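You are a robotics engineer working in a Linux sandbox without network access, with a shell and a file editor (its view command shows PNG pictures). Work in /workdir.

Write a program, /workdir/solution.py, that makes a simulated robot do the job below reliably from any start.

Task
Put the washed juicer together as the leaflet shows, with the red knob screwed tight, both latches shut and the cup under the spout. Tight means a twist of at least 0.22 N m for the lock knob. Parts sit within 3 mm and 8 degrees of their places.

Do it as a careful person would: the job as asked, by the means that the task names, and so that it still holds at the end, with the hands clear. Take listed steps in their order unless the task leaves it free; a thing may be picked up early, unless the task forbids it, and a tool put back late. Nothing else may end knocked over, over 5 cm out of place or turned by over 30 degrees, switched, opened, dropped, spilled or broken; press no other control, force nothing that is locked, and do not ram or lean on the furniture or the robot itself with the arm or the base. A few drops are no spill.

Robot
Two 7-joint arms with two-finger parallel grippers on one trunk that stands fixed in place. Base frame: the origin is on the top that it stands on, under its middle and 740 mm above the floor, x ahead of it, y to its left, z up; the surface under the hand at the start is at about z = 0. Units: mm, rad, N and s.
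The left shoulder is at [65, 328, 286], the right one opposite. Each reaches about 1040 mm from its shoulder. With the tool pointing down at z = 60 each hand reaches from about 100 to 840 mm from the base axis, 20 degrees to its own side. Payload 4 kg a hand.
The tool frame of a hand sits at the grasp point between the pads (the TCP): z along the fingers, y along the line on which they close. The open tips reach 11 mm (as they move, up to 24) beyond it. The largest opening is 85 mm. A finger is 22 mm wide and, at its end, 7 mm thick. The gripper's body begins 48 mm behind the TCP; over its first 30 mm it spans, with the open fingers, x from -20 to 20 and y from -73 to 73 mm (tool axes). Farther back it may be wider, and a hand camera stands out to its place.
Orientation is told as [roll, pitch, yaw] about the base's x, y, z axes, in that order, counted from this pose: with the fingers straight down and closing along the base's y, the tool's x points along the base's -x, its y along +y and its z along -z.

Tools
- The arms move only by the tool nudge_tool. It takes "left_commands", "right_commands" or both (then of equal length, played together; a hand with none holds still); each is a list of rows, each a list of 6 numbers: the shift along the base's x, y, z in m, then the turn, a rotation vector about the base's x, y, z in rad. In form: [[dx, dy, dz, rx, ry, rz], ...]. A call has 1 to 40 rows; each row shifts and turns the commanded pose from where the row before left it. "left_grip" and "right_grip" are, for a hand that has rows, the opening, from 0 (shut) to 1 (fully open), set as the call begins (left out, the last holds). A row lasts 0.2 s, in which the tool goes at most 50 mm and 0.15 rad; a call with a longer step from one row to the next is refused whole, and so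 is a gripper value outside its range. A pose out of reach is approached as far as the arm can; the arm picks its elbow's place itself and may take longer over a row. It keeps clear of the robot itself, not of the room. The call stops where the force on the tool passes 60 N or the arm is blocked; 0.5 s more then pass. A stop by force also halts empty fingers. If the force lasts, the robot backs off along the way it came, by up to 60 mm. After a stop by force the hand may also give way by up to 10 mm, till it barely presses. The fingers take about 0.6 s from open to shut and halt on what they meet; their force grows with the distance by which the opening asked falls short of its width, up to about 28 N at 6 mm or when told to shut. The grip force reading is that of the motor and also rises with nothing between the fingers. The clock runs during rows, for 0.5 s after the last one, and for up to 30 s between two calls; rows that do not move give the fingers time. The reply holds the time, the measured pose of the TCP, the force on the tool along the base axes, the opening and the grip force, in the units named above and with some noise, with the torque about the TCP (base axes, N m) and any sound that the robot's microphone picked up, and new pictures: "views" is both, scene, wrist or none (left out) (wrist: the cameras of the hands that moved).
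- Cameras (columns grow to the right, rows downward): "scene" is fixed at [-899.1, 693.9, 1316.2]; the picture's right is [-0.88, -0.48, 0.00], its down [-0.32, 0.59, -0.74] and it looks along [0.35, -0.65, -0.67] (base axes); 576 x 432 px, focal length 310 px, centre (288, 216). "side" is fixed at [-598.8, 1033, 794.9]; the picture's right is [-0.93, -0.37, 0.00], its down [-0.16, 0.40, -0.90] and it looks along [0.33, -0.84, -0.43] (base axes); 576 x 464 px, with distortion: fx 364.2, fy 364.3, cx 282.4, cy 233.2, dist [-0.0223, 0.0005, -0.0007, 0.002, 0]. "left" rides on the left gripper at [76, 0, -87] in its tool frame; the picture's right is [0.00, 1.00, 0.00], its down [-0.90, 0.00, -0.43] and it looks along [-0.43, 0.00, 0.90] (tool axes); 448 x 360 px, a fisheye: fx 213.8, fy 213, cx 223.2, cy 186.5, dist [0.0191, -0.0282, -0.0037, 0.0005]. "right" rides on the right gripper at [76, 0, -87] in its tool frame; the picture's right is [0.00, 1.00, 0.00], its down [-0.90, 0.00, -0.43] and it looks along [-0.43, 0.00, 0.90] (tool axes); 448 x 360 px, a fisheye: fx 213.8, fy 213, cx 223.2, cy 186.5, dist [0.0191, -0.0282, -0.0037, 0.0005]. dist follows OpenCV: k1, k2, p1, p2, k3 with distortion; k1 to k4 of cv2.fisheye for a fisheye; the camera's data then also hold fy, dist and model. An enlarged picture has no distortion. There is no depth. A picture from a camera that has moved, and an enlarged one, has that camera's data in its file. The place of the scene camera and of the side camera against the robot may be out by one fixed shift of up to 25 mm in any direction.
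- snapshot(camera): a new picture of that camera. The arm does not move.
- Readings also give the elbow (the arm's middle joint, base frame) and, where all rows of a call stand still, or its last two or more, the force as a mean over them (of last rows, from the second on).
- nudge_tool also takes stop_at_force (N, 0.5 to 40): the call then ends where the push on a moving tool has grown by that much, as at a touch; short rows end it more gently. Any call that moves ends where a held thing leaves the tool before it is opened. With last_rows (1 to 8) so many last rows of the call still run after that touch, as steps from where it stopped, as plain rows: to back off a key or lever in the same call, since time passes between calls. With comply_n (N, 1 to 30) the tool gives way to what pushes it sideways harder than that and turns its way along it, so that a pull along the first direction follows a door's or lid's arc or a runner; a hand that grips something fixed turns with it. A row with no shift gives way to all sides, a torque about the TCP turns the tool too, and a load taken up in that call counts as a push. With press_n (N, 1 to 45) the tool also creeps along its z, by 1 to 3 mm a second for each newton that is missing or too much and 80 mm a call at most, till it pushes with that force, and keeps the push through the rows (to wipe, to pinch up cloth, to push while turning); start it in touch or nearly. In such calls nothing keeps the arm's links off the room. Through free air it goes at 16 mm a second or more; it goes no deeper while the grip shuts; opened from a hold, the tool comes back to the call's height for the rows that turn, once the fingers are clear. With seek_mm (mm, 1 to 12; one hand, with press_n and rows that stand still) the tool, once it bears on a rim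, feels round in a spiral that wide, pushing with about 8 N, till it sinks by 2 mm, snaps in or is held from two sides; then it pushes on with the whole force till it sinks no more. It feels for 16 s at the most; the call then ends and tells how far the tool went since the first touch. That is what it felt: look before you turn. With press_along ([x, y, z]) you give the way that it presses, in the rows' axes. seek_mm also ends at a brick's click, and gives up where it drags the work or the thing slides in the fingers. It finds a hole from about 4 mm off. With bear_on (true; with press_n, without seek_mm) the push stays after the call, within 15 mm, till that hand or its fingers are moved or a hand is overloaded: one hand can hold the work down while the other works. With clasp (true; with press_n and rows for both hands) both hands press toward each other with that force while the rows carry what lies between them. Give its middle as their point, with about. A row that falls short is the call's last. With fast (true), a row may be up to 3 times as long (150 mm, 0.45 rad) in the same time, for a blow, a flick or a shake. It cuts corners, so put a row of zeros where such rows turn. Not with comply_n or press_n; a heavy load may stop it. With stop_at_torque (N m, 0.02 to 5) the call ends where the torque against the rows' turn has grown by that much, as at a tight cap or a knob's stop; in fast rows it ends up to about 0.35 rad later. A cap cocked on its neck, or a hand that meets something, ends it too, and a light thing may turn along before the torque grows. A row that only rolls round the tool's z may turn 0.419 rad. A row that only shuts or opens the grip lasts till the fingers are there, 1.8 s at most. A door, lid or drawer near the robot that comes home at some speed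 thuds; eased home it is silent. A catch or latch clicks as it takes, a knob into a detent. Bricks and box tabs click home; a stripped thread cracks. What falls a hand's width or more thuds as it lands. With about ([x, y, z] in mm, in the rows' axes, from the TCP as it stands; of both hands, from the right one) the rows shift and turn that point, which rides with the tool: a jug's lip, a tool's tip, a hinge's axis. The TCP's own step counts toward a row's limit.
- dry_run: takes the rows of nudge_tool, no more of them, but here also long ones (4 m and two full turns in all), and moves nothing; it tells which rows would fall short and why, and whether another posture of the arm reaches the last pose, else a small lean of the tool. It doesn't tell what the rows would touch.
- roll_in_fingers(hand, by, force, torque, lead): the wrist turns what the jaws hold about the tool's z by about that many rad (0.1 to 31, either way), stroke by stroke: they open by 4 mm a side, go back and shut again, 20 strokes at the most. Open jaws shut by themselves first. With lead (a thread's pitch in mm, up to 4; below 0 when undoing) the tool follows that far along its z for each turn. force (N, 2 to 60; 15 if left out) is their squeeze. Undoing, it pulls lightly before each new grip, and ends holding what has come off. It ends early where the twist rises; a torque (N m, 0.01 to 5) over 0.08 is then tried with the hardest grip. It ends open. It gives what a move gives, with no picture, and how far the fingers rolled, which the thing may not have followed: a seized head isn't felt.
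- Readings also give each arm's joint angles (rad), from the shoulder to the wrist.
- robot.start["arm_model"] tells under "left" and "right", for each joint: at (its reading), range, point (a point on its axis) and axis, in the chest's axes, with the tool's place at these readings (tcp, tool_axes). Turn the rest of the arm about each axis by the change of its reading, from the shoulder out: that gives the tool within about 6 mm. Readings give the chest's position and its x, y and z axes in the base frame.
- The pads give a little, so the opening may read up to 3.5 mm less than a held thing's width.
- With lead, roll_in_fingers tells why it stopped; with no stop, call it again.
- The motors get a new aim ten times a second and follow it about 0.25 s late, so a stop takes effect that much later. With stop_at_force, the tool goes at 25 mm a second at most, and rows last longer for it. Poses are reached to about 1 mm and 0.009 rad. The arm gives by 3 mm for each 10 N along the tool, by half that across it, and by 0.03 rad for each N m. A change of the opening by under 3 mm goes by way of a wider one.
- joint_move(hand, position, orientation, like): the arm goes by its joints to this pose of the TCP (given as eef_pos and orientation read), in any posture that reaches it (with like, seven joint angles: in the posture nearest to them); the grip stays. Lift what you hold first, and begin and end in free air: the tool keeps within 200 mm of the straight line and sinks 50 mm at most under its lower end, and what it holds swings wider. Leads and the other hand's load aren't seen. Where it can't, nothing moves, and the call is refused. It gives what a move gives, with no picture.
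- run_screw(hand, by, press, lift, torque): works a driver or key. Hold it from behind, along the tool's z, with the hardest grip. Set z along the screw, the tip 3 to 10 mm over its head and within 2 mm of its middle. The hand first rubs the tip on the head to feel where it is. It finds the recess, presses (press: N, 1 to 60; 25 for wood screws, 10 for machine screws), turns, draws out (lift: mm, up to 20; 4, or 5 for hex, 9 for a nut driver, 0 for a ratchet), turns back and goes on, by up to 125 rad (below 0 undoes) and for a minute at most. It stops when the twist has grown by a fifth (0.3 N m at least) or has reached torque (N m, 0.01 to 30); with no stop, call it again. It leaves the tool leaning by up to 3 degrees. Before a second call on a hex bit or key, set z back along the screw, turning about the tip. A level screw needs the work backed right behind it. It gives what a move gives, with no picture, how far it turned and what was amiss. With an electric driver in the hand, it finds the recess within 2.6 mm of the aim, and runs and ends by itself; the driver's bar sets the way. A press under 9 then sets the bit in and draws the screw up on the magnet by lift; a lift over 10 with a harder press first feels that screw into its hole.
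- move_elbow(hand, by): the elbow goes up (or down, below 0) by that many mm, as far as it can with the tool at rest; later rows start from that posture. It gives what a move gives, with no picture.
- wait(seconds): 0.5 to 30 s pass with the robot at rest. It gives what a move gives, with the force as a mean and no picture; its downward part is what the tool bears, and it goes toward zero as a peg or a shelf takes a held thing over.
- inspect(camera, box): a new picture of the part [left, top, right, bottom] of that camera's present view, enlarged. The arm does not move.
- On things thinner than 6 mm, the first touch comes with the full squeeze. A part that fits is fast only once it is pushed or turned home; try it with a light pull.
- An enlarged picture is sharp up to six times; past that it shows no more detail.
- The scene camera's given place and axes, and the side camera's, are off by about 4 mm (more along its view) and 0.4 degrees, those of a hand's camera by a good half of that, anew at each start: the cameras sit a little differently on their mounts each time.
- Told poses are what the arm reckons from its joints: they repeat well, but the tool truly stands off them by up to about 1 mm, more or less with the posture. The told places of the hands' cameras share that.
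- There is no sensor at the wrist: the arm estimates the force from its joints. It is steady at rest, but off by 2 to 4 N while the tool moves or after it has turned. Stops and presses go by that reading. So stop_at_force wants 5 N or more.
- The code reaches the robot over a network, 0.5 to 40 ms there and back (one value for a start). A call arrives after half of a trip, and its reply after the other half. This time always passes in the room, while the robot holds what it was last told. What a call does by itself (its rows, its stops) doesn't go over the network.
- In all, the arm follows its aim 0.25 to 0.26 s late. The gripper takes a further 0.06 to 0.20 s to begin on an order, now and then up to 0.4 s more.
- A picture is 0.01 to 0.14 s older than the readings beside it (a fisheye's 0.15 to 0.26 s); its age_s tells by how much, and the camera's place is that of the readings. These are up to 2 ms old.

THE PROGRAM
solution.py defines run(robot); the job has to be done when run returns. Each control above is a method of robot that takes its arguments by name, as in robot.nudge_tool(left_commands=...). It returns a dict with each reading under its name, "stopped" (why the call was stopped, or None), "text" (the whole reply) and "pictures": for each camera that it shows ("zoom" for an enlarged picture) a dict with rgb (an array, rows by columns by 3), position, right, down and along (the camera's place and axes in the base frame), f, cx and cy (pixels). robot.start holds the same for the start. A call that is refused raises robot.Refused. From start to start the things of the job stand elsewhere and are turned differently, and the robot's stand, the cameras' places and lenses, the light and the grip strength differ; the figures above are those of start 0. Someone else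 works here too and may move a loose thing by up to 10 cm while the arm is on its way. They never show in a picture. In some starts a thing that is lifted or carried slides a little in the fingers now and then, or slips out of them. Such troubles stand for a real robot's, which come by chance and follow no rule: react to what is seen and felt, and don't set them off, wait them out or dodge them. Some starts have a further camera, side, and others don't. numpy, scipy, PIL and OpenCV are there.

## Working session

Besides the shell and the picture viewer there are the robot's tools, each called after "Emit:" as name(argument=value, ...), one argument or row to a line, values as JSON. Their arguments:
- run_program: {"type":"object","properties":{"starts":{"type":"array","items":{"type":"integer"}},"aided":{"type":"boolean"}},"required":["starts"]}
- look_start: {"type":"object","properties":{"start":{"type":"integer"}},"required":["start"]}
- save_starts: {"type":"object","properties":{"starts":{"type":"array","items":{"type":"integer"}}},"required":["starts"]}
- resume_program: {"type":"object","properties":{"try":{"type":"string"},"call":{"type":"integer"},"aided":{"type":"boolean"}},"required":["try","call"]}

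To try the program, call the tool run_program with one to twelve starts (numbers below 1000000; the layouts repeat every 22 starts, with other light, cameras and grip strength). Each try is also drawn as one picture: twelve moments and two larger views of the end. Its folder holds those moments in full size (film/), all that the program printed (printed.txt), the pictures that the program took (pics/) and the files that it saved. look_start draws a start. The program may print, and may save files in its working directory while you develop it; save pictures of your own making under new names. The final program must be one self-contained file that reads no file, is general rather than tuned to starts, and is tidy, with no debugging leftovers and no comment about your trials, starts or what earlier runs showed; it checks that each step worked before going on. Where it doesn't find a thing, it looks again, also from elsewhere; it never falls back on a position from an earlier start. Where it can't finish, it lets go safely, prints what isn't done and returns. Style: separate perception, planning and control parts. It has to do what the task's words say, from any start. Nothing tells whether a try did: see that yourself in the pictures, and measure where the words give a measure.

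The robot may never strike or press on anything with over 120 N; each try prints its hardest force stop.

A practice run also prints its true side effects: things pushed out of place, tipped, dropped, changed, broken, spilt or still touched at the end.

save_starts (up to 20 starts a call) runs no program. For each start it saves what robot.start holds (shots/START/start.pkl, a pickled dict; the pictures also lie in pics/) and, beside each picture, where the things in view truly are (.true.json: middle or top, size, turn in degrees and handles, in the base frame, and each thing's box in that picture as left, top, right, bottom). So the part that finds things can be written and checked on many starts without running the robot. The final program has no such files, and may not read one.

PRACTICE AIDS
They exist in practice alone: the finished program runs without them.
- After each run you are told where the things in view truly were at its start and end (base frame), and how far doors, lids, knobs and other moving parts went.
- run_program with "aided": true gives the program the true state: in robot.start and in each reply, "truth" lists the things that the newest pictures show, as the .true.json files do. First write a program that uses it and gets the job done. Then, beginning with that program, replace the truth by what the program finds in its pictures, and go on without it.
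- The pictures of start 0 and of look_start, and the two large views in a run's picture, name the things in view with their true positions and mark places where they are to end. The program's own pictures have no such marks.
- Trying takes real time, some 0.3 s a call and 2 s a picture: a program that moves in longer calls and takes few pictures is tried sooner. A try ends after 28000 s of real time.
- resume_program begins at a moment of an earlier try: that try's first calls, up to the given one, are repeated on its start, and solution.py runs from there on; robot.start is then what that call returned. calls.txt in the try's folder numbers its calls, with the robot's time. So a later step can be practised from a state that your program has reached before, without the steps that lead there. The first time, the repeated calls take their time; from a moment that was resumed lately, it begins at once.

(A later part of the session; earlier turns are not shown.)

```bash
cd /workdir; cat src/f_planning.py
```

```text
from e_search import *

# ======================================================================================
# Planning, part 1: what the arms reach and what they keep clear of
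# ======================================================================================

SWIVELS = np.radians([0, 20, -20, 40, -40, 60, -60])
LEAST_MARGIN = np.array([0.1, 0.1, 0.1, 0.08, 0.1, 0.06, 0.2])
LEAST_BEND = 0.3
MAST_BALLS = np.array([(0, 0, z, 20) for z in range(120, 800, 30)] + [(30, 0, 900, 95)], float)


class Arm:
    """One arm, taken as a ball shoulder, an elbow and a ball wrist."""

    def __init__(self, start, hand):
        model = start["arm_model"][hand]
        chest = frame(start["chest position"], np.array(start["chest axes"]).T)
        self.limits = np.array(model["range"])
        carried, self.joints = chest, []
        for reading, point, axis in zip(model["at"], model["point"], model["axis"]):
            self.joints.append((apply(carried, point), unit(carried[:3, :3] @ axis)))
            carried = carried @ frame(point, rot(-reading * unit(axis))) @ shift(*-np.array(point))
        self.stretched = carried @ frame(model["tcp"], np.array(model["tool_axes"]).T)
        self.signs = np.sign([axis[1] + axis[2] for _, axis in self.joints])
        heights = [point[2] for point, _ in self.joints[1::2]] + [self.stretched[2, 3]]
        self.shoulder = np.array([*self.joints[0][0][:2], heights[0]])
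        self.upper, self.fore, self.hand = np.diff(heights)

    def forward(self, postures):
        """The tool's pose and the elbow for each row of joint angles."""
        carried = [np.eye(4)]
        for angles, (point, axis) in zip(postures.T, self.joints):
            hinge = np.tile(np.eye(4), (len(angles), 1, 1))
            hinge[:, :3, :3] = rot(np.outer(angles, axis))
            carried.append(carried[-1] @ shift(*point) @ hinge @ shift(*-point))
        return carried[-1] @ self.stretched, (carried[3] @ shift(*self.joints[3][0]))[:, :3, 3]

    def bearing(self, point):
        return math.atan2(point[1] - self.shoulder[1], point[0] - self.shoulder[0])

    def postures(self, tools):
        """Joint angles and elbows for each tool pose and each swivel of the elbow."""
        wrist = tools[:, :3, 3] - self.hand * tools[:, :3, 2] - self.shoulder
        span = np.linalg.norm(wrist, axis=1)
        line = unit(wrist)
        side = unit(np.cross(UP, line))
        lift = np.arccos(np.clip((self.upper ** 2 + span ** 2 - self.fore ** 2) / (2 * self.upper * span), -1, 1))
        outward = np.cos(SWIVELS)[:, None] * np.cross(line, side)[:, None] + np.sin(SWIVELS)[:, None] * side[:, None]
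        upper = (np.cos(lift)[:, None] * line)[:, None] + np.sin(lift)[:, None, None] * outward
        fore = unit(wrist[:, None] - self.upper * upper)
        heading = np.arctan2(line[:, 1], line[:, 0])[:, None]
        q1 = heading + wrap(np.arctan2(upper[..., 1], upper[..., 0]) - heading, math.pi)
        q2 = np.arctan2(upper[..., 0] * np.cos(q1) + upper[..., 1] * np.sin(q1), upper[..., 2])
        axes = axis_turns(2, q1) @ axis_turns(1, q2)
        fore = np.einsum("nkji,nkj->nki", axes, fore)
        q3, q4 = np.arctan2(fore[..., 1], fore[..., 0]), np.arccos(np.clip(fore[..., 2], -1, 1))
        axes = axes @ axis_turns(2, q3) @ axis_turns(1, q4)
        rest = np.swapaxes(axes, -1, -2) @ (tools[:, :3, :3] @ self.stretched[:3, :3].T)[:, None]
        q5, q7 = np.arctan2(rest[..., 1, 2], rest[..., 0, 2]), np.arctan2(rest[..., 2, 1], -rest[..., 2, 0])
        q6 = np.arccos(np.clip(rest[..., 2, 2], -1, 1))
        return np.stack([wrap(q1), q2, q3, q4, q5, q6, q7], -1) * self.signs, self.shoulder + self.upper * upper

    def balls(self, tools, elbows):
        """The upper arm, forearm and hand as rows of x, y, z and radius; six, five and seven of them."""
        wrist = tools[..., :3, 3] - self.hand * tools[..., :3, 2]
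        camera = tools[..., :3, :3] @ (62, 0, -135) + tools[..., :3, 3]
        tcp = tools[..., :3, 3]
        rows = [(self.shoulder + s * (elbows - self.shoulder), 58) for s in np.linspace(0.15, 1, 6)]
        rows += [(elbows + s * (wrist - elbows), 52) for s in np.linspace(0.2, 1, 5)]
        rows += [(wrist + s * (tcp - wrist), r) for s, r in ((0.17, 48), (0.34, 46), (0.5, 46), (0.66, 50), (0.8, 60), (0.97, 30))]
        rows += [(camera, 48)]
        return np.stack([np.concatenate([np.broadcast_to(p, elbows.shape), np.full(elbows.shape[:-1] + (1,), r)], -1)
                         for p, r in rows], -2)

    def room(self, tools, elbows, obstacles):
        """The arm's gap to the obstacles, or that of its hand to its upper arm."""
        balls = self.balls(tools, elbows).astype(np.float32)
        return np.minimum(ball_gap(balls[..., :14, :], obstacles.astype(np.float32)), ball_gap(balls[..., 11:, :], balls[..., :4, :]))

    def options(self, tools, obstacles):
        """For each tool pose and each swivel: how awkward the posture is (infinite if out of reach), and that posture."""
        angles, elbows = self.postures(tools)
        margin = np.minimum(angles - self.limits[:, 0], self.limits[:, 1] - angles) - LEAST_MARGIN
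        margin[..., 3] = np.minimum(margin[..., 3], angles[..., 3] - LEAST_BEND)
        room = self.room(tools[:, None], elbows, obstacles)
        cost = 1.5 * np.exp(-np.maximum(margin, 0) / 0.15).sum(-1) + 3 * np.exp(-np.maximum(room, 0) / 20) + 1.5 * SWIVELS ** 2
        cost[(margin < 0).any(-1) | (room < 5)] = np.inf
        return cost, angles


def ball_gap(these, those):
    """The narrowest gap between two sets of balls."""
    a, b = these[..., :, None, :], those[..., None, :, :]
    apart = np.sqrt(sum((a[..., k] - b[..., k]) ** 2 for k in range(3)))
    return (apart - a[..., 3] - b[..., 3]).min((-1, -2))


FAR_ENOUGH = 25.0


def hand_clearance(tools, opening, cloud, enough=FAR_ENOUGH):
    """For each tool pose, the distance from the hand to the nearest point of the cloud, up to `enough`."""
    poses, sizes = (array.astype(np.float32) for array in hand_boxes(round(opening)))
    corners = hand_corners(tools, opening)
    cloud = cloud[cloud[:, 2] > corners[..., 2].min() - enough]
    cloud = cloud[((cloud > corners.min((0, 1)) - enough) & (cloud < corners.max((0, 1)) + enough)).all(1)]
    out = np.full(len(tools), float(enough))
    for k, tool in enumerate(tools):
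        x, y, z = inverse(tool)[:3].astype(np.float32) @ np.vstack([cloud.T, np.ones(len(cloud), np.float32)])
        x_, y = np.abs(x), np.abs(y)
        near = (y < 76 + enough) & (z < 25 + enough) & ((x_ < 20 + enough) | ((z < enough - 70) & (x_ < 102 + enough)))
        local = np.column_stack([x[near], y[near], z[near]])
        beyond = np.abs((local - poses[:, None, :3, 3]) @ poses[:, :3, :3]) - sizes[:, None]
        outside = np.maximum(np.maximum(beyond[..., 0], beyond[..., 1]), beyond[..., 2])
        near = outside < enough
        distance = np.linalg.norm(np.maximum(beyond[near], 0), axis=-1) + np.minimum(outside[near], 0)
        out[k] = distance.min(initial=enough)
    return out


@functools.lru_cache(maxsize=None)
def box_corners(opening):
    half = np.array([apply(pose, CUBE_CORNERS * size) for pose, size in zip(*hand_boxes(opening))])
    return np.concatenate([half, half * (1, -1, 1)], 1).reshape(-1, 3)


def hand_corners(tools, opening):
    """The corners of the hand's boxes at each tool pose; the first 32 are those of the fingers."""
    tools = np.asarray(tools)
    return box_corners(round(opening)) @ np.swapaxes(tools[:, :3, :3], 1, 2) + tools[:, None, :3, 3]


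def glide(poses, step=12.0):
    """The poses with more in between, no farther apart than `step` mm or its worth in turning."""
    out = [poses[0]]
    for a, b in zip(poses, poses[1:]):
        distance, angle = gap(a, b)
        count = max(1, math.ceil(max(distance, 320 * angle) / step))
        out += [between(a, b, (k + 1) / count) for k in range(count)]
    return np.array(out)


class Scene:
    """Where things are believed to be."""

    def __init__(self, arms):
        self.arms = arms
        self.things = {"mast": (MAST, np.eye(4))}
        self.things.update({f"{hand} foot": (ARM_FOOT, shift(*arm.shoulder[:2])) for hand, arm in arms.items()})
        self.clutter = np.zeros((0, 3))
        self.table, self.wall = None, math.inf
        self.idle, self.busy = {}, None
        self.assembly = [MOTOR.name]

    def put(self, part, pose):
        self.things[part.name] = (part.shape, pose)

    def take(self, part):
        self.things.pop(part.name, None)

    def pose(self, part):
        return self.things[part.name][1] if part.name in self.things else None

    def put_latch(self, side, angle):
        name = f"latch {side}"
        self.things[name] = (LATCH, self.pose(MOTOR) @ latch_pose(side, angle))
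        self.assembly += [name] * (name not in self.assembly)

    def assembly_shape(self):
        """The juicer as built so far, in the motor unit's frame."""
        back = inverse(self.pose(MOTOR))
        return functools.reduce(Shape.__add__, (shape.moved(back @ pose) for shape, pose in map(self.things.get, self.assembly)))

    def move(self, part, pose):
        """Corrects a part's pose; the motor unit takes along what is built on it."""
        change = pose @ inverse(self.pose(part))
        for name in self.assembly if part is MOTOR else [part.name]:
            shape, old = self.things[name]
            self.things[name] = (shape, frame((change @ old)[:3, 3], rot(rotvec((change @ old)[:3, :3]))))

    def solids(self, about, without):
        """The triangles of the things around a spot, but for those named."""
        return np.concatenate([shape.solid(pose) for name, (shape, pose) in self.things.items()
                               if name not in without and np.linalg.norm(pose[:2, 3] - about[:2]) < 330] + [np.zeros((0, 3, 3))])

    def seats(self, part):
        """The poses in which the part is home."""
        seat = self.pose(part.mate) @ part.seat
        return [upright(*seat[:3, 3], yaw_of(seat) + angle) for angle in part.turns()]

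    def nearest_seat(self, part, pose):
        """The way of being home that is nearest to the pose."""
        seat = min(self.seats(part), key=lambda option: gap(option, pose)[1])
        return seat if part.period else upright(*seat[:3, 3], yaw_of(pose))

    def loose(self):
        """The parts that are not built in yet."""
        return [part for part in PARTS if part.name not in self.assembly]

    def footprints(self):
        return [footprint(*thing) for thing in self.things.values()]

    def mark_out_table(self):
        """Takes what things stand on for the table, and the back of the farthest for the wall."""
        self.table = cv2.convexHull(np.concatenate(self.footprints()))
        self.wall = float(self.table[..., 0].max()) + 4

    def is_table(self, spot, margin):
        return cv2.pointPolygonTest(self.table, [*map(float, spot)], True) > margin

    def cloud(self, about, reach, without=None, spacing=3.0):
        """Points on everything within `reach` of the spot `about` on the table."""
        clouds = [self.clutter]
        for name, (shape, pose) in self.things.items():
            if name != without and np.linalg.norm(pose[:2, 3] - about[:2]) < reach + 250:
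                clouds.append(apply(pose, shape.skin(spacing if shape not in (LEAFLET.shape, MAST, ARM_FOOT) else 8.0)))
        cloud = np.concatenate(clouds)
        return cloud[np.linalg.norm(cloud[:, :2] - about[:2], axis=1) < reach].astype(np.float32)

    def obstacles(self, hand):
        """The mast and the other arm, as balls."""
        return np.concatenate([MAST_BALLS, self.idle[HANDS[1 - HANDS.index(hand)]]])

    def reach(self, hand, tools):
        """For each tool pose: how awkward the best posture is (infinite if there is none), and that posture."""
        tools = np.asarray(tools).reshape(-1, 4, 4)
        _, first, index = np.unique(np.round(tools.reshape(-1, 16), 2) + 0.0, axis=0, return_index=True, return_inverse=True)
        cost, angles = map(np.concatenate, zip(*(self.arms[hand].options(tools[first[k:k + 200]], self.obstacles(hand))
                                                 for k in range(0, len(first), 200))))
        best = (index.ravel(), cost.argmin(1)[index.ravel()])
        return cost[best], angles[best]

    def posture_before(self, hand, tools):
        """The posture at the first tool pose that best serves the others too, or None."""
        cost, angles = self.arms[hand].options(np.array(tools), self.obstacles(hand))
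        total = cost[0] + np.minimum(cost[1:], 30).sum(0)
        return angles[0, total.argmin()] if np.isfinite(total.min()) else None

    def room(self, tools, opening):
        """For each tool pose, how far the hand behind its fingers keeps from the table and the wall."""
        corners = hand_corners(tools, opening)[:, 32:]
        return np.minimum(corners[..., 2].min(1) - 3, self.wall - corners[..., 0].max(1))

    def clearance(self, tools, opening, cloud, enough=FAR_ENOUGH):
        return np.minimum(hand_clearance(tools, opening, cloud, enough), self.room(tools, opening))

    def rest_pose(self, hand):
        arm = self.arms[hand]
        bearing = math.copysign(1.25, arm.shoulder[1])
        return frame((*(arm.shoulder + polar(380, bearing))[:2], 380), rot((0, 0, bearing + math.pi / 2)) @ TOOL_DOWN)

    def rest_balls(self, hand):
        tool = self.rest_pose(hand)
        return self.arms[hand].balls(tool, self.arms[hand].postures(tool[None])[1][0, 0])


class Transit:
    """A move through free air from the tool pose `start` to `goal`. `load` is a cloud in the tool's frame."""

    def __init__(self, scene, hand, start, goal, opening, load=None):
        self.scene, self.hand, self.arm = scene, hand, scene.arms[hand]
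        self.ends, self.opening, self.load = np.array([start, goal]), opening, load
        self.cloud = scene.cloud(self.ends[:, :3, 3].mean(0), gap(start, goal)[0] / 2 + 450, spacing=8.0)
        self.tree = cKDTree(self.cloud)
        self.at_ends = self.clearance(self.ends)

    def clearance(self, tools):
        free = self.scene.clearance(tools, self.opening, self.cloud)
        if self.load is not None:
            points = np.array([apply(tool, self.load) for tool in tools])
            near = self.tree.query(points, distance_upper_bound=FAR_ENOUGH)[0].min(1)
            free = np.minimum(free, np.minimum(near, points[..., 2].min(1)))
        return free

    def is_free(self, tools):
        """Whether the hand keeps well clear of everything, or near the ends as clear as it is there."""
        from_ends = np.linalg.norm(tools[:, None, :3, 3] - self.ends[:, :3, 3], axis=-1)
        needed = np.minimum((self.at_ends + 0.15 * from_ends).min(1), 22) - 2
        return all((self.clearance(tools[k::5]) > needed[k::5]).all() for k in range(min(5, len(tools))))

    def way(self, posture, last_posture):
        """The shortest free way as tool poses and the postures for them, or None."""
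< truncated lines 284-300 >
... places[:, 2].min() > chord[:, 2].min() - 25
                and room.min() > min(room[0], room[-1], 25) - 4 and self.is_free(tools))


def way_length(way):
    steps = np.diff(way[:, :3, 3], axis=0)
    return np.linalg.norm(steps, axis=1).sum() + 0.3 * np.abs(steps[:, 2]).sum()


def ways(arm, start, goal, roll):
    """Ways that swing round the arm's foot, low or high and tight or wide, while the last joint turns by `roll`."""
    ends = (start, goal)
    bearings = np.array([arm.bearing(end[:3, 3]) for end in ends])
    radii = [np.linalg.norm(end[:2, 3] - arm.shoulder[:2]) for end in ends]
    yaws = np.array([yaw_of(end[:3, :3] @ TOOL_DOWN) for end in ends])
    leans = [rotvec(rot((0, 0, -yaw)) @ end[:3, :3] @ TOOL_DOWN) for yaw, end in zip(yaws, ends)]
    expected = bearings[1] - bearings[0] - arm.signs[6] * roll
    yaws[1] = yaws[0] + expected + wrap(yaws[1] - yaws[0] - expected)
    s = np.linspace(0, 1, 21)
    direct = [(None, 1.0)]
    raised = list(itertools.product((0, 50, 100, 170, 250), (0.2, 0.6)))
    for (rise, ramp), bulge, upright_ in itertools.product(direct + raised, (0, 90, -90, 180, -180), (0, 1)):
        if rise is None:
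            u, z = s, np.interp(s, (0, 1), (start[2, 3], goal[2, 3]))
        else:
            top = max(start[2, 3], goal[2, 3]) + rise
            u = np.clip((s - 0.1) / 0.8, 0, 1) if ramp < 0.5 else s
            z = np.interp(s, (0, ramp, max(ramp, 0.8), 1), (start[2, 3], top, top, goal[2, 3]))
        arch = np.sin(math.pi * u)
        places = polar(np.interp(u, (0, 1), radii) + bulge * arch ** 0.7, np.interp(u, (0, 1), bearings), z)
        lean = (leans[0] + np.outer(u, leans[1] - leans[0])) * (1 - upright_ * arch ** 0.7)[:, None]
        way = np.tile(np.eye(4), (len(s), 1, 1))
        way[:, :3, 3] = places + (*arm.shoulder[:2], 0)
        way[:, :3, :3] = rot(np.outer(np.interp(u, (0, 1), yaws), UP)) @ rot(lean) @ TOOL_DOWN
        yield way


# ======================================================================================
# Planning, part 2: grasps
# ======================================================================================

PICK_LIFT = 95.0
CHANGE_OF_HANDS = 0.7
Pick = collections.namedtuple("Pick", "hand grasp opening lift")
Place = collections.namedtuple("Place", "target lead opening")


def tightness(clearance):
    return max(4 * math.exp(-clearance / 2.5) - 0.17, 0) if clearance > 0.7 else math.inf


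def best_opening(scene, tools, grasp, spares, around):
    """The cost and the opening with which the fingers best pass along `tools`."""
    best = (math.inf, FULL_OPENING)
    for spare in sorted({min(spare, grasp.spare) for spare in spares}, reverse=True):
        free = scene.clearance(tools[:1], grasp.width + spare, around, 11)[0] - 1
        if free > 0.7:
            free = min(free, scene.clearance(tools[1:], grasp.width + spare, around, 11).min() - 1)
        best = min(best, (tightness(min(free, spare / 2)), grasp.width + spare))
        if free > spare / 2 - 3 or free < 2 - spare / 2:
            break
    return best


def letting_go(scene, grasp, target, lead, around):
    """The cost of bringing the hand in along `lead` and straight up again, and the opening to let go with."""
    tool = target @ grasp.tool
    out = np.array([shift(z=z) @ tool for z in (0, 9, 20, 36, 60, 90)])
    cost, opening = best_opening(scene, out, grasp, (16, 9, 5), around)
    if np.isfinite(cost) and len(lead) > 1:
        way_in = glide([shift(*offset) @ tool for offset in lead] + [tool], 18)
        cost += tightness(scene.clearance(way_in, grasp.width, around, 11).min() - 1)
    return cost, opening


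class Handling:
    """Chooses how a part is taken from where it stands and brought to one of some targets."""

    def __init__(self, scene, part, pose):
        self.scene, self.part, self.pose = scene, part, pose
        self.grasps = part.grasps
        self.in_part = np.array([grasp.tool for grasp in self.grasps])
        self.around = scene.cloud(pose[:3, 3], 330, without=part.name)
        self.tree = cKDTree(scene.cloud(pose[:3, 3], 280, without=part.name, spacing=8.0))
        self._picks = {}
        tools = pose @ self.in_part
        self.lifts = np.stack([np.broadcast_to(UP, tools[:, :3, 2].shape), -tools[:, :3, 2]], 1) * PICK_LIFT
        self.pick_cost, self.pick_roll = {}, {}
        for hand in HANDS:
            low, angles = scene.reach(hand, tools)
            above = np.repeat(tools[:, None], 2, 1)
            above[..., :3, 3] += self.lifts
            high = scene.reach(hand, above)[0].reshape(-1, 2)
            self.pick_cost[hand] = (low[:, None] + high) / 2 + [[g.cost, g.cost + 0.05] for g in self.grasps]
            self.pick_cost[hand] += CHANGE_OF_HANDS * (hand != scene.busy)
            self.pick_roll[hand] = angles[:, 6]

    def pick(self, index, way):
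        """The cost and the opening for one grasp, lifted straight up (way 0) or along the fingers."""
        if (index, way) not in self._picks:
            offsets = np.array([shift(*share * self.lifts[index, way]) for share in (0, 0.1, 0.22, 0.4, 0.65, 1)])
            tools = offsets @ self.pose @ self.in_part[index]
            cost, opening = best_opening(self.scene, tools, self.grasps[index], (24, 16, 9, 5), self.around)
            if np.isfinite(cost):
                cost += self.scraping(offsets @ self.pose, self.tree)
            self._picks[index, way] = (cost, opening)
        return self._picks[index, way]

    def scraping(self, poses, tree):
        """The cost of the part's own way, which starts at rest."""
        points = np.array([apply(pose, self.part.shape.skin(8.0)) for pose in glide(poses)])
        free = tree.query(points, distance_upper_bound=FAR_ENOUGH)[0].min(1)
        return 0.0 if free.min() > min(free[0] - 1, 8) else tightness(free.min() - 4)

    def best(self, targets, leads, barred=(), fitting=False):
        """The cheapest (cost, Pick, Place), or None.

        `leads` are (cost, shifts): the part passes those shifts from its target, in order, on its way in.
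        """
        targets = np.asarray(targets)
        tools = targets[None] @ self.in_part[:, None]
        around = self.scene.cloud(targets[0, :3, 3], 380, without=self.part.name)
        entries = []
        for hand, (number, (lead_cost, lead)) in itertools.product(HANDS, enumerate(leads)):
            low, angles = self.scene.reach(hand, tools)
            high = self.scene.reach(hand, shift(*lead[0]) @ tools)[0]
            roll = np.abs(angles[:, 6].reshape(tools.shape[:2]) - self.pick_roll[hand][:, None])
            cost = (((low + high) / 2).reshape(tools.shape[:2]) + 0.04 * roll + lead_cost)[..., None] + self.pick_cost[hand][:, None]
            cost[[fitting and not grasp.fits for grasp in self.grasps]] = np.inf
            entries += [(cost[at], hand, number, *at) for at in zip(*np.nonzero(np.isfinite(cost)))]
        best, places = None, {}
        for cost, hand, number, index, which, way in sorted(entries):
            if best is not None and cost >= best[0]:
                break
            if (hand, index) in barred:
                continue
            lead, key = leads[number][1], (number, (np.round(tools[index, which], 1) + 0.0).tobytes())
            if key not in places:
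                places[key] = letting_go(self.scene, self.grasps[index], targets[which], lead, around)
            cost += places[key][0]
            if np.isfinite(cost) and (best is None or cost < best[0]):
                pick_cost, opening = self.pick(index, way)
                if np.isfinite(pick_cost) and (best is None or cost + pick_cost < best[0]):
                    best = (cost + pick_cost, Pick(hand, index, opening, self.lifts[index, way]),
                            Place(targets[which], lead, places[key][1]))
        return best

    def relay(self, finish, barred=()):
        """A move to a free spot on the table from which `finish(handling)` finds a good way home, or None."""
        best = None
        for spot in free_spots(self.scene, self.part, self.pose[:3, 3])[:5]:
            stands = [upright(*spot, 0, a) @ shift(*-self.part.middle[:2]) for a in ALL_ROUND[::2]]
            for _ in range(3):
                first = self.best(stands, [(0.0, [UP * 70])], barred)
                if first is None:
                    break
                second = finish(Handling(self.scene, self.part, first[2].target))
                if second is not None and (best is None or first[0] + second[0] < best[0]):
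                    best = (first[0] + second[0], *first[1:])
                if not self.part.period or (second is not None and second[0] < 2.5):
                    break
                stands = [stand for stand in stands if gap(stand, first[2].target)[1] > 0.6]
            if best is not None and best[0] < 5:
                break
        return best


def free_spots(scene, part, origin):
    """Spots on the table where a part that comes from `origin` could stand, the roomiest and handiest first."""
    motor = scene.pose(MOTOR)[:2, 3]
    grid = np.stack(np.meshgrid(np.arange(120, scene.wall - 120, 15), np.arange(-900, 900, 15)), -1).reshape(-1, 2)
    cloud = scene.cloud(motor, 2000, without=part.name, spacing=8.0)
    size = np.linalg.norm(part.shape.skin(8.0)[:, :2] - part.middle[:2], axis=1).max()
    room = cKDTree(cloud[:, :2]).query(grid)[0] - size
    handy = []
    for arm in scene.arms.values():
        distance = np.linalg.norm(grid - arm.shoulder[:2], axis=1)
        handy.append(np.maximum(np.maximum(330 - distance, distance - 580), 0) / 40)
    nearest = np.argmin([np.linalg.norm(motor - arm.shoulder[:2]) for arm in scene.arms.values()])
    cost = (4 * np.exp(-room / 22) + handy[nearest] + 0.15 * np.minimum(handy[1 - nearest], 6)
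            + np.linalg.norm(grid - (motor + origin[:2]) / 2, axis=1) / 400)
    spots = []
    for k in np.argsort(cost):
        if room[k] > 15 and scene.is_table(grid[k], 0.7 * size) and all(np.linalg.norm(grid[k] - spot) > 110 for spot in spots):
            spots.append(grid[k])
            if len(spots) == 6:
                break
    return spots


RELAY_COST = 2.5


def plan_step(scene, part, barred=()):
    """The next move of a part as (Pick, Place, whether that takes it home), or None."""
    motor = scene.pose(MOTOR)
    seats = scene.seats(part)
    leads = [(0.0, [UP * part.hover])]
    if part is DRAWER:
        leads = [((70 - run) / 40, [(0, -run, part.hover), (0, -run, 2.5)]) for run in (70, 45, 25, 8)]
    if part is TIP:
        leads = [(0.0, [(31, 0, part.hover), (31, 0, 0)])]
    leads = [(cost, np.array(shifts, float) @ motor[:3, :3].T) for cost, shifts in leads]
    if part is DRAWER:
        others = Scene(scene.arms)
        others.things = {name: thing for name, thing in scene.things.items() if name not in (MOTOR.name, part.name)}
        tree = cKDTree(others.cloud(motor[:3, 3], 450, spacing=8.0))
        leads = [(cost, lead) for cost, lead in leads[:-1]
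                 if tree.query([apply(pose, part.shape.skin(8.0)) for pose in glide([shift(*s) @ seats[0] for s in lead] + seats)]
                               )[0].min() > 9] + leads[-1:]

    def finish(handling, barred=()):
        return handling.best(seats, leads, barred, fitting=True)

    handling = Handling(scene, part, scene.pose(part))
    direct = finish(handling, barred)
    if direct is None or direct[0] > RELAY_COST + 2:
        relay = handling.relay(finish, barred)
        if relay is not None and (direct is None or relay[0] + RELAY_COST < direct[0]):
            return relay[1], relay[2], False
    return None if direct is None else (direct[1], direct[2], True)


def plan_set_down(scene, hand, tool, part, held, width):
    """Where a hand at `tool` can stand the part that it holds on the table, as a Place, or None."""
    grasp = Grasp(inverse(held), width, 9, 0.0)
    for spot in free_spots(scene, part, tool[:3, 3]):
        stands = np.array([upright(*spot, 0, a) @ shift(*-part.middle[:2]) for a in ALL_ROUND])
        cost = scene.reach(hand, stands @ grasp.tool)[0] + scene.reach(hand, shift(z=70) @ stands @ grasp.tool)[0]
        around = scene.cloud(spot, 330, without=part.name)
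        for k in np.argsort(cost)[:min(8, np.isfinite(cost).sum())]:
            tight, opening = letting_go(scene, grasp, stands[k], [UP * 70], around)
            if np.isfinite(tight):
                return Place(stands[k], [UP * 70], opening)
    return None


def plan_latch(scene, side):
    """The hand and the poses of its shut fingers, in the motor unit's frame, that push a latch home; or None."""
    motor, options = scene.pose(MOTOR), []
    outward, lengthwise = side * motor[:3, 0], motor[:3, 1]
    heads = np.array([apply(motor @ latch_pose(side, angle), LATCH_HEAD) for angle in np.linspace(LATCH_OPEN, -0.02, 8)])
    heads = np.vstack([heads[0] + 9 * outward, heads])
    around = scene.cloud(heads[0], 330, without=f"latch {side}")
    for flip, lean, sway in itertools.product((1, -1), np.radians([0, 12, -12, 25]), np.radians([0, 15, -15, 30, -30])):
        axes = rot(sway * outward) @ rot(lean * side * lengthwise) @ tool_frame((0, 0, 0), -UP, flip * lengthwise)[:3, :3]
        offset = axes @ (math.copysign(PAD_HALF_WIDTH, axes[:, 0] @ outward), 0, 13 - finger_reach(0))
        tools = np.array([frame(head + offset, axes) for head in heads])
        way = np.concatenate([[shift(z=60) @ tools[0]], tools[::3], [shift(z=60) @ tools[-1]]])
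        fixed = tightness(scene.clearance(way, 0, around).min() - 2) + (lean / 0.4) ** 2 + (sway / 0.4) ** 2
        options += [(fixed + scene.reach(hand, way)[0].mean() + CHANGE_OF_HANDS * (hand != scene.busy), hand, tools)
                    for hand in HANDS]
    cost, hand, tools = min(options, key=lambda option: option[0])
    return (hand, inverse(motor) @ tools) if np.isfinite(cost) else None


# ======================================================================================
# Planning, part 3: where to look from
# ======================================================================================


def station(x, y, yaw=math.pi / 2):
    """A tool pose high over the table whose camera looks down on the spot; it leans to see far to the side."""
    lean = np.clip(abs(y) - 760, 0, 160) / 600 * math.copysign(1, y)
    return frame((x, y, 400), rot((lean, 0, 0)) @ rot(UP * yaw) @ TOOL_DOWN)


def survey_rounds(near=None):
    """Lists of stations, each to be used if those before left something unfound."""
    rounds = [[station(310, y) for y in (700, 460, 220, -20, -260, -500, -740, -900)],
              [station(250, y, 1.1) for y in (-880, -620, -380, -140, 140, 340, 580, 860)],
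              [station(430, y, 2.0) for y in (700, 440, 180, -80, -340, -600)]]
    if near is not None:
        x, y = np.clip(near[0], 290, 380), np.clip(near[1], -780, 700)
        rounds.insert(0, [station(x, y + aside) for aside in (160, -90)])
    return rounds
```

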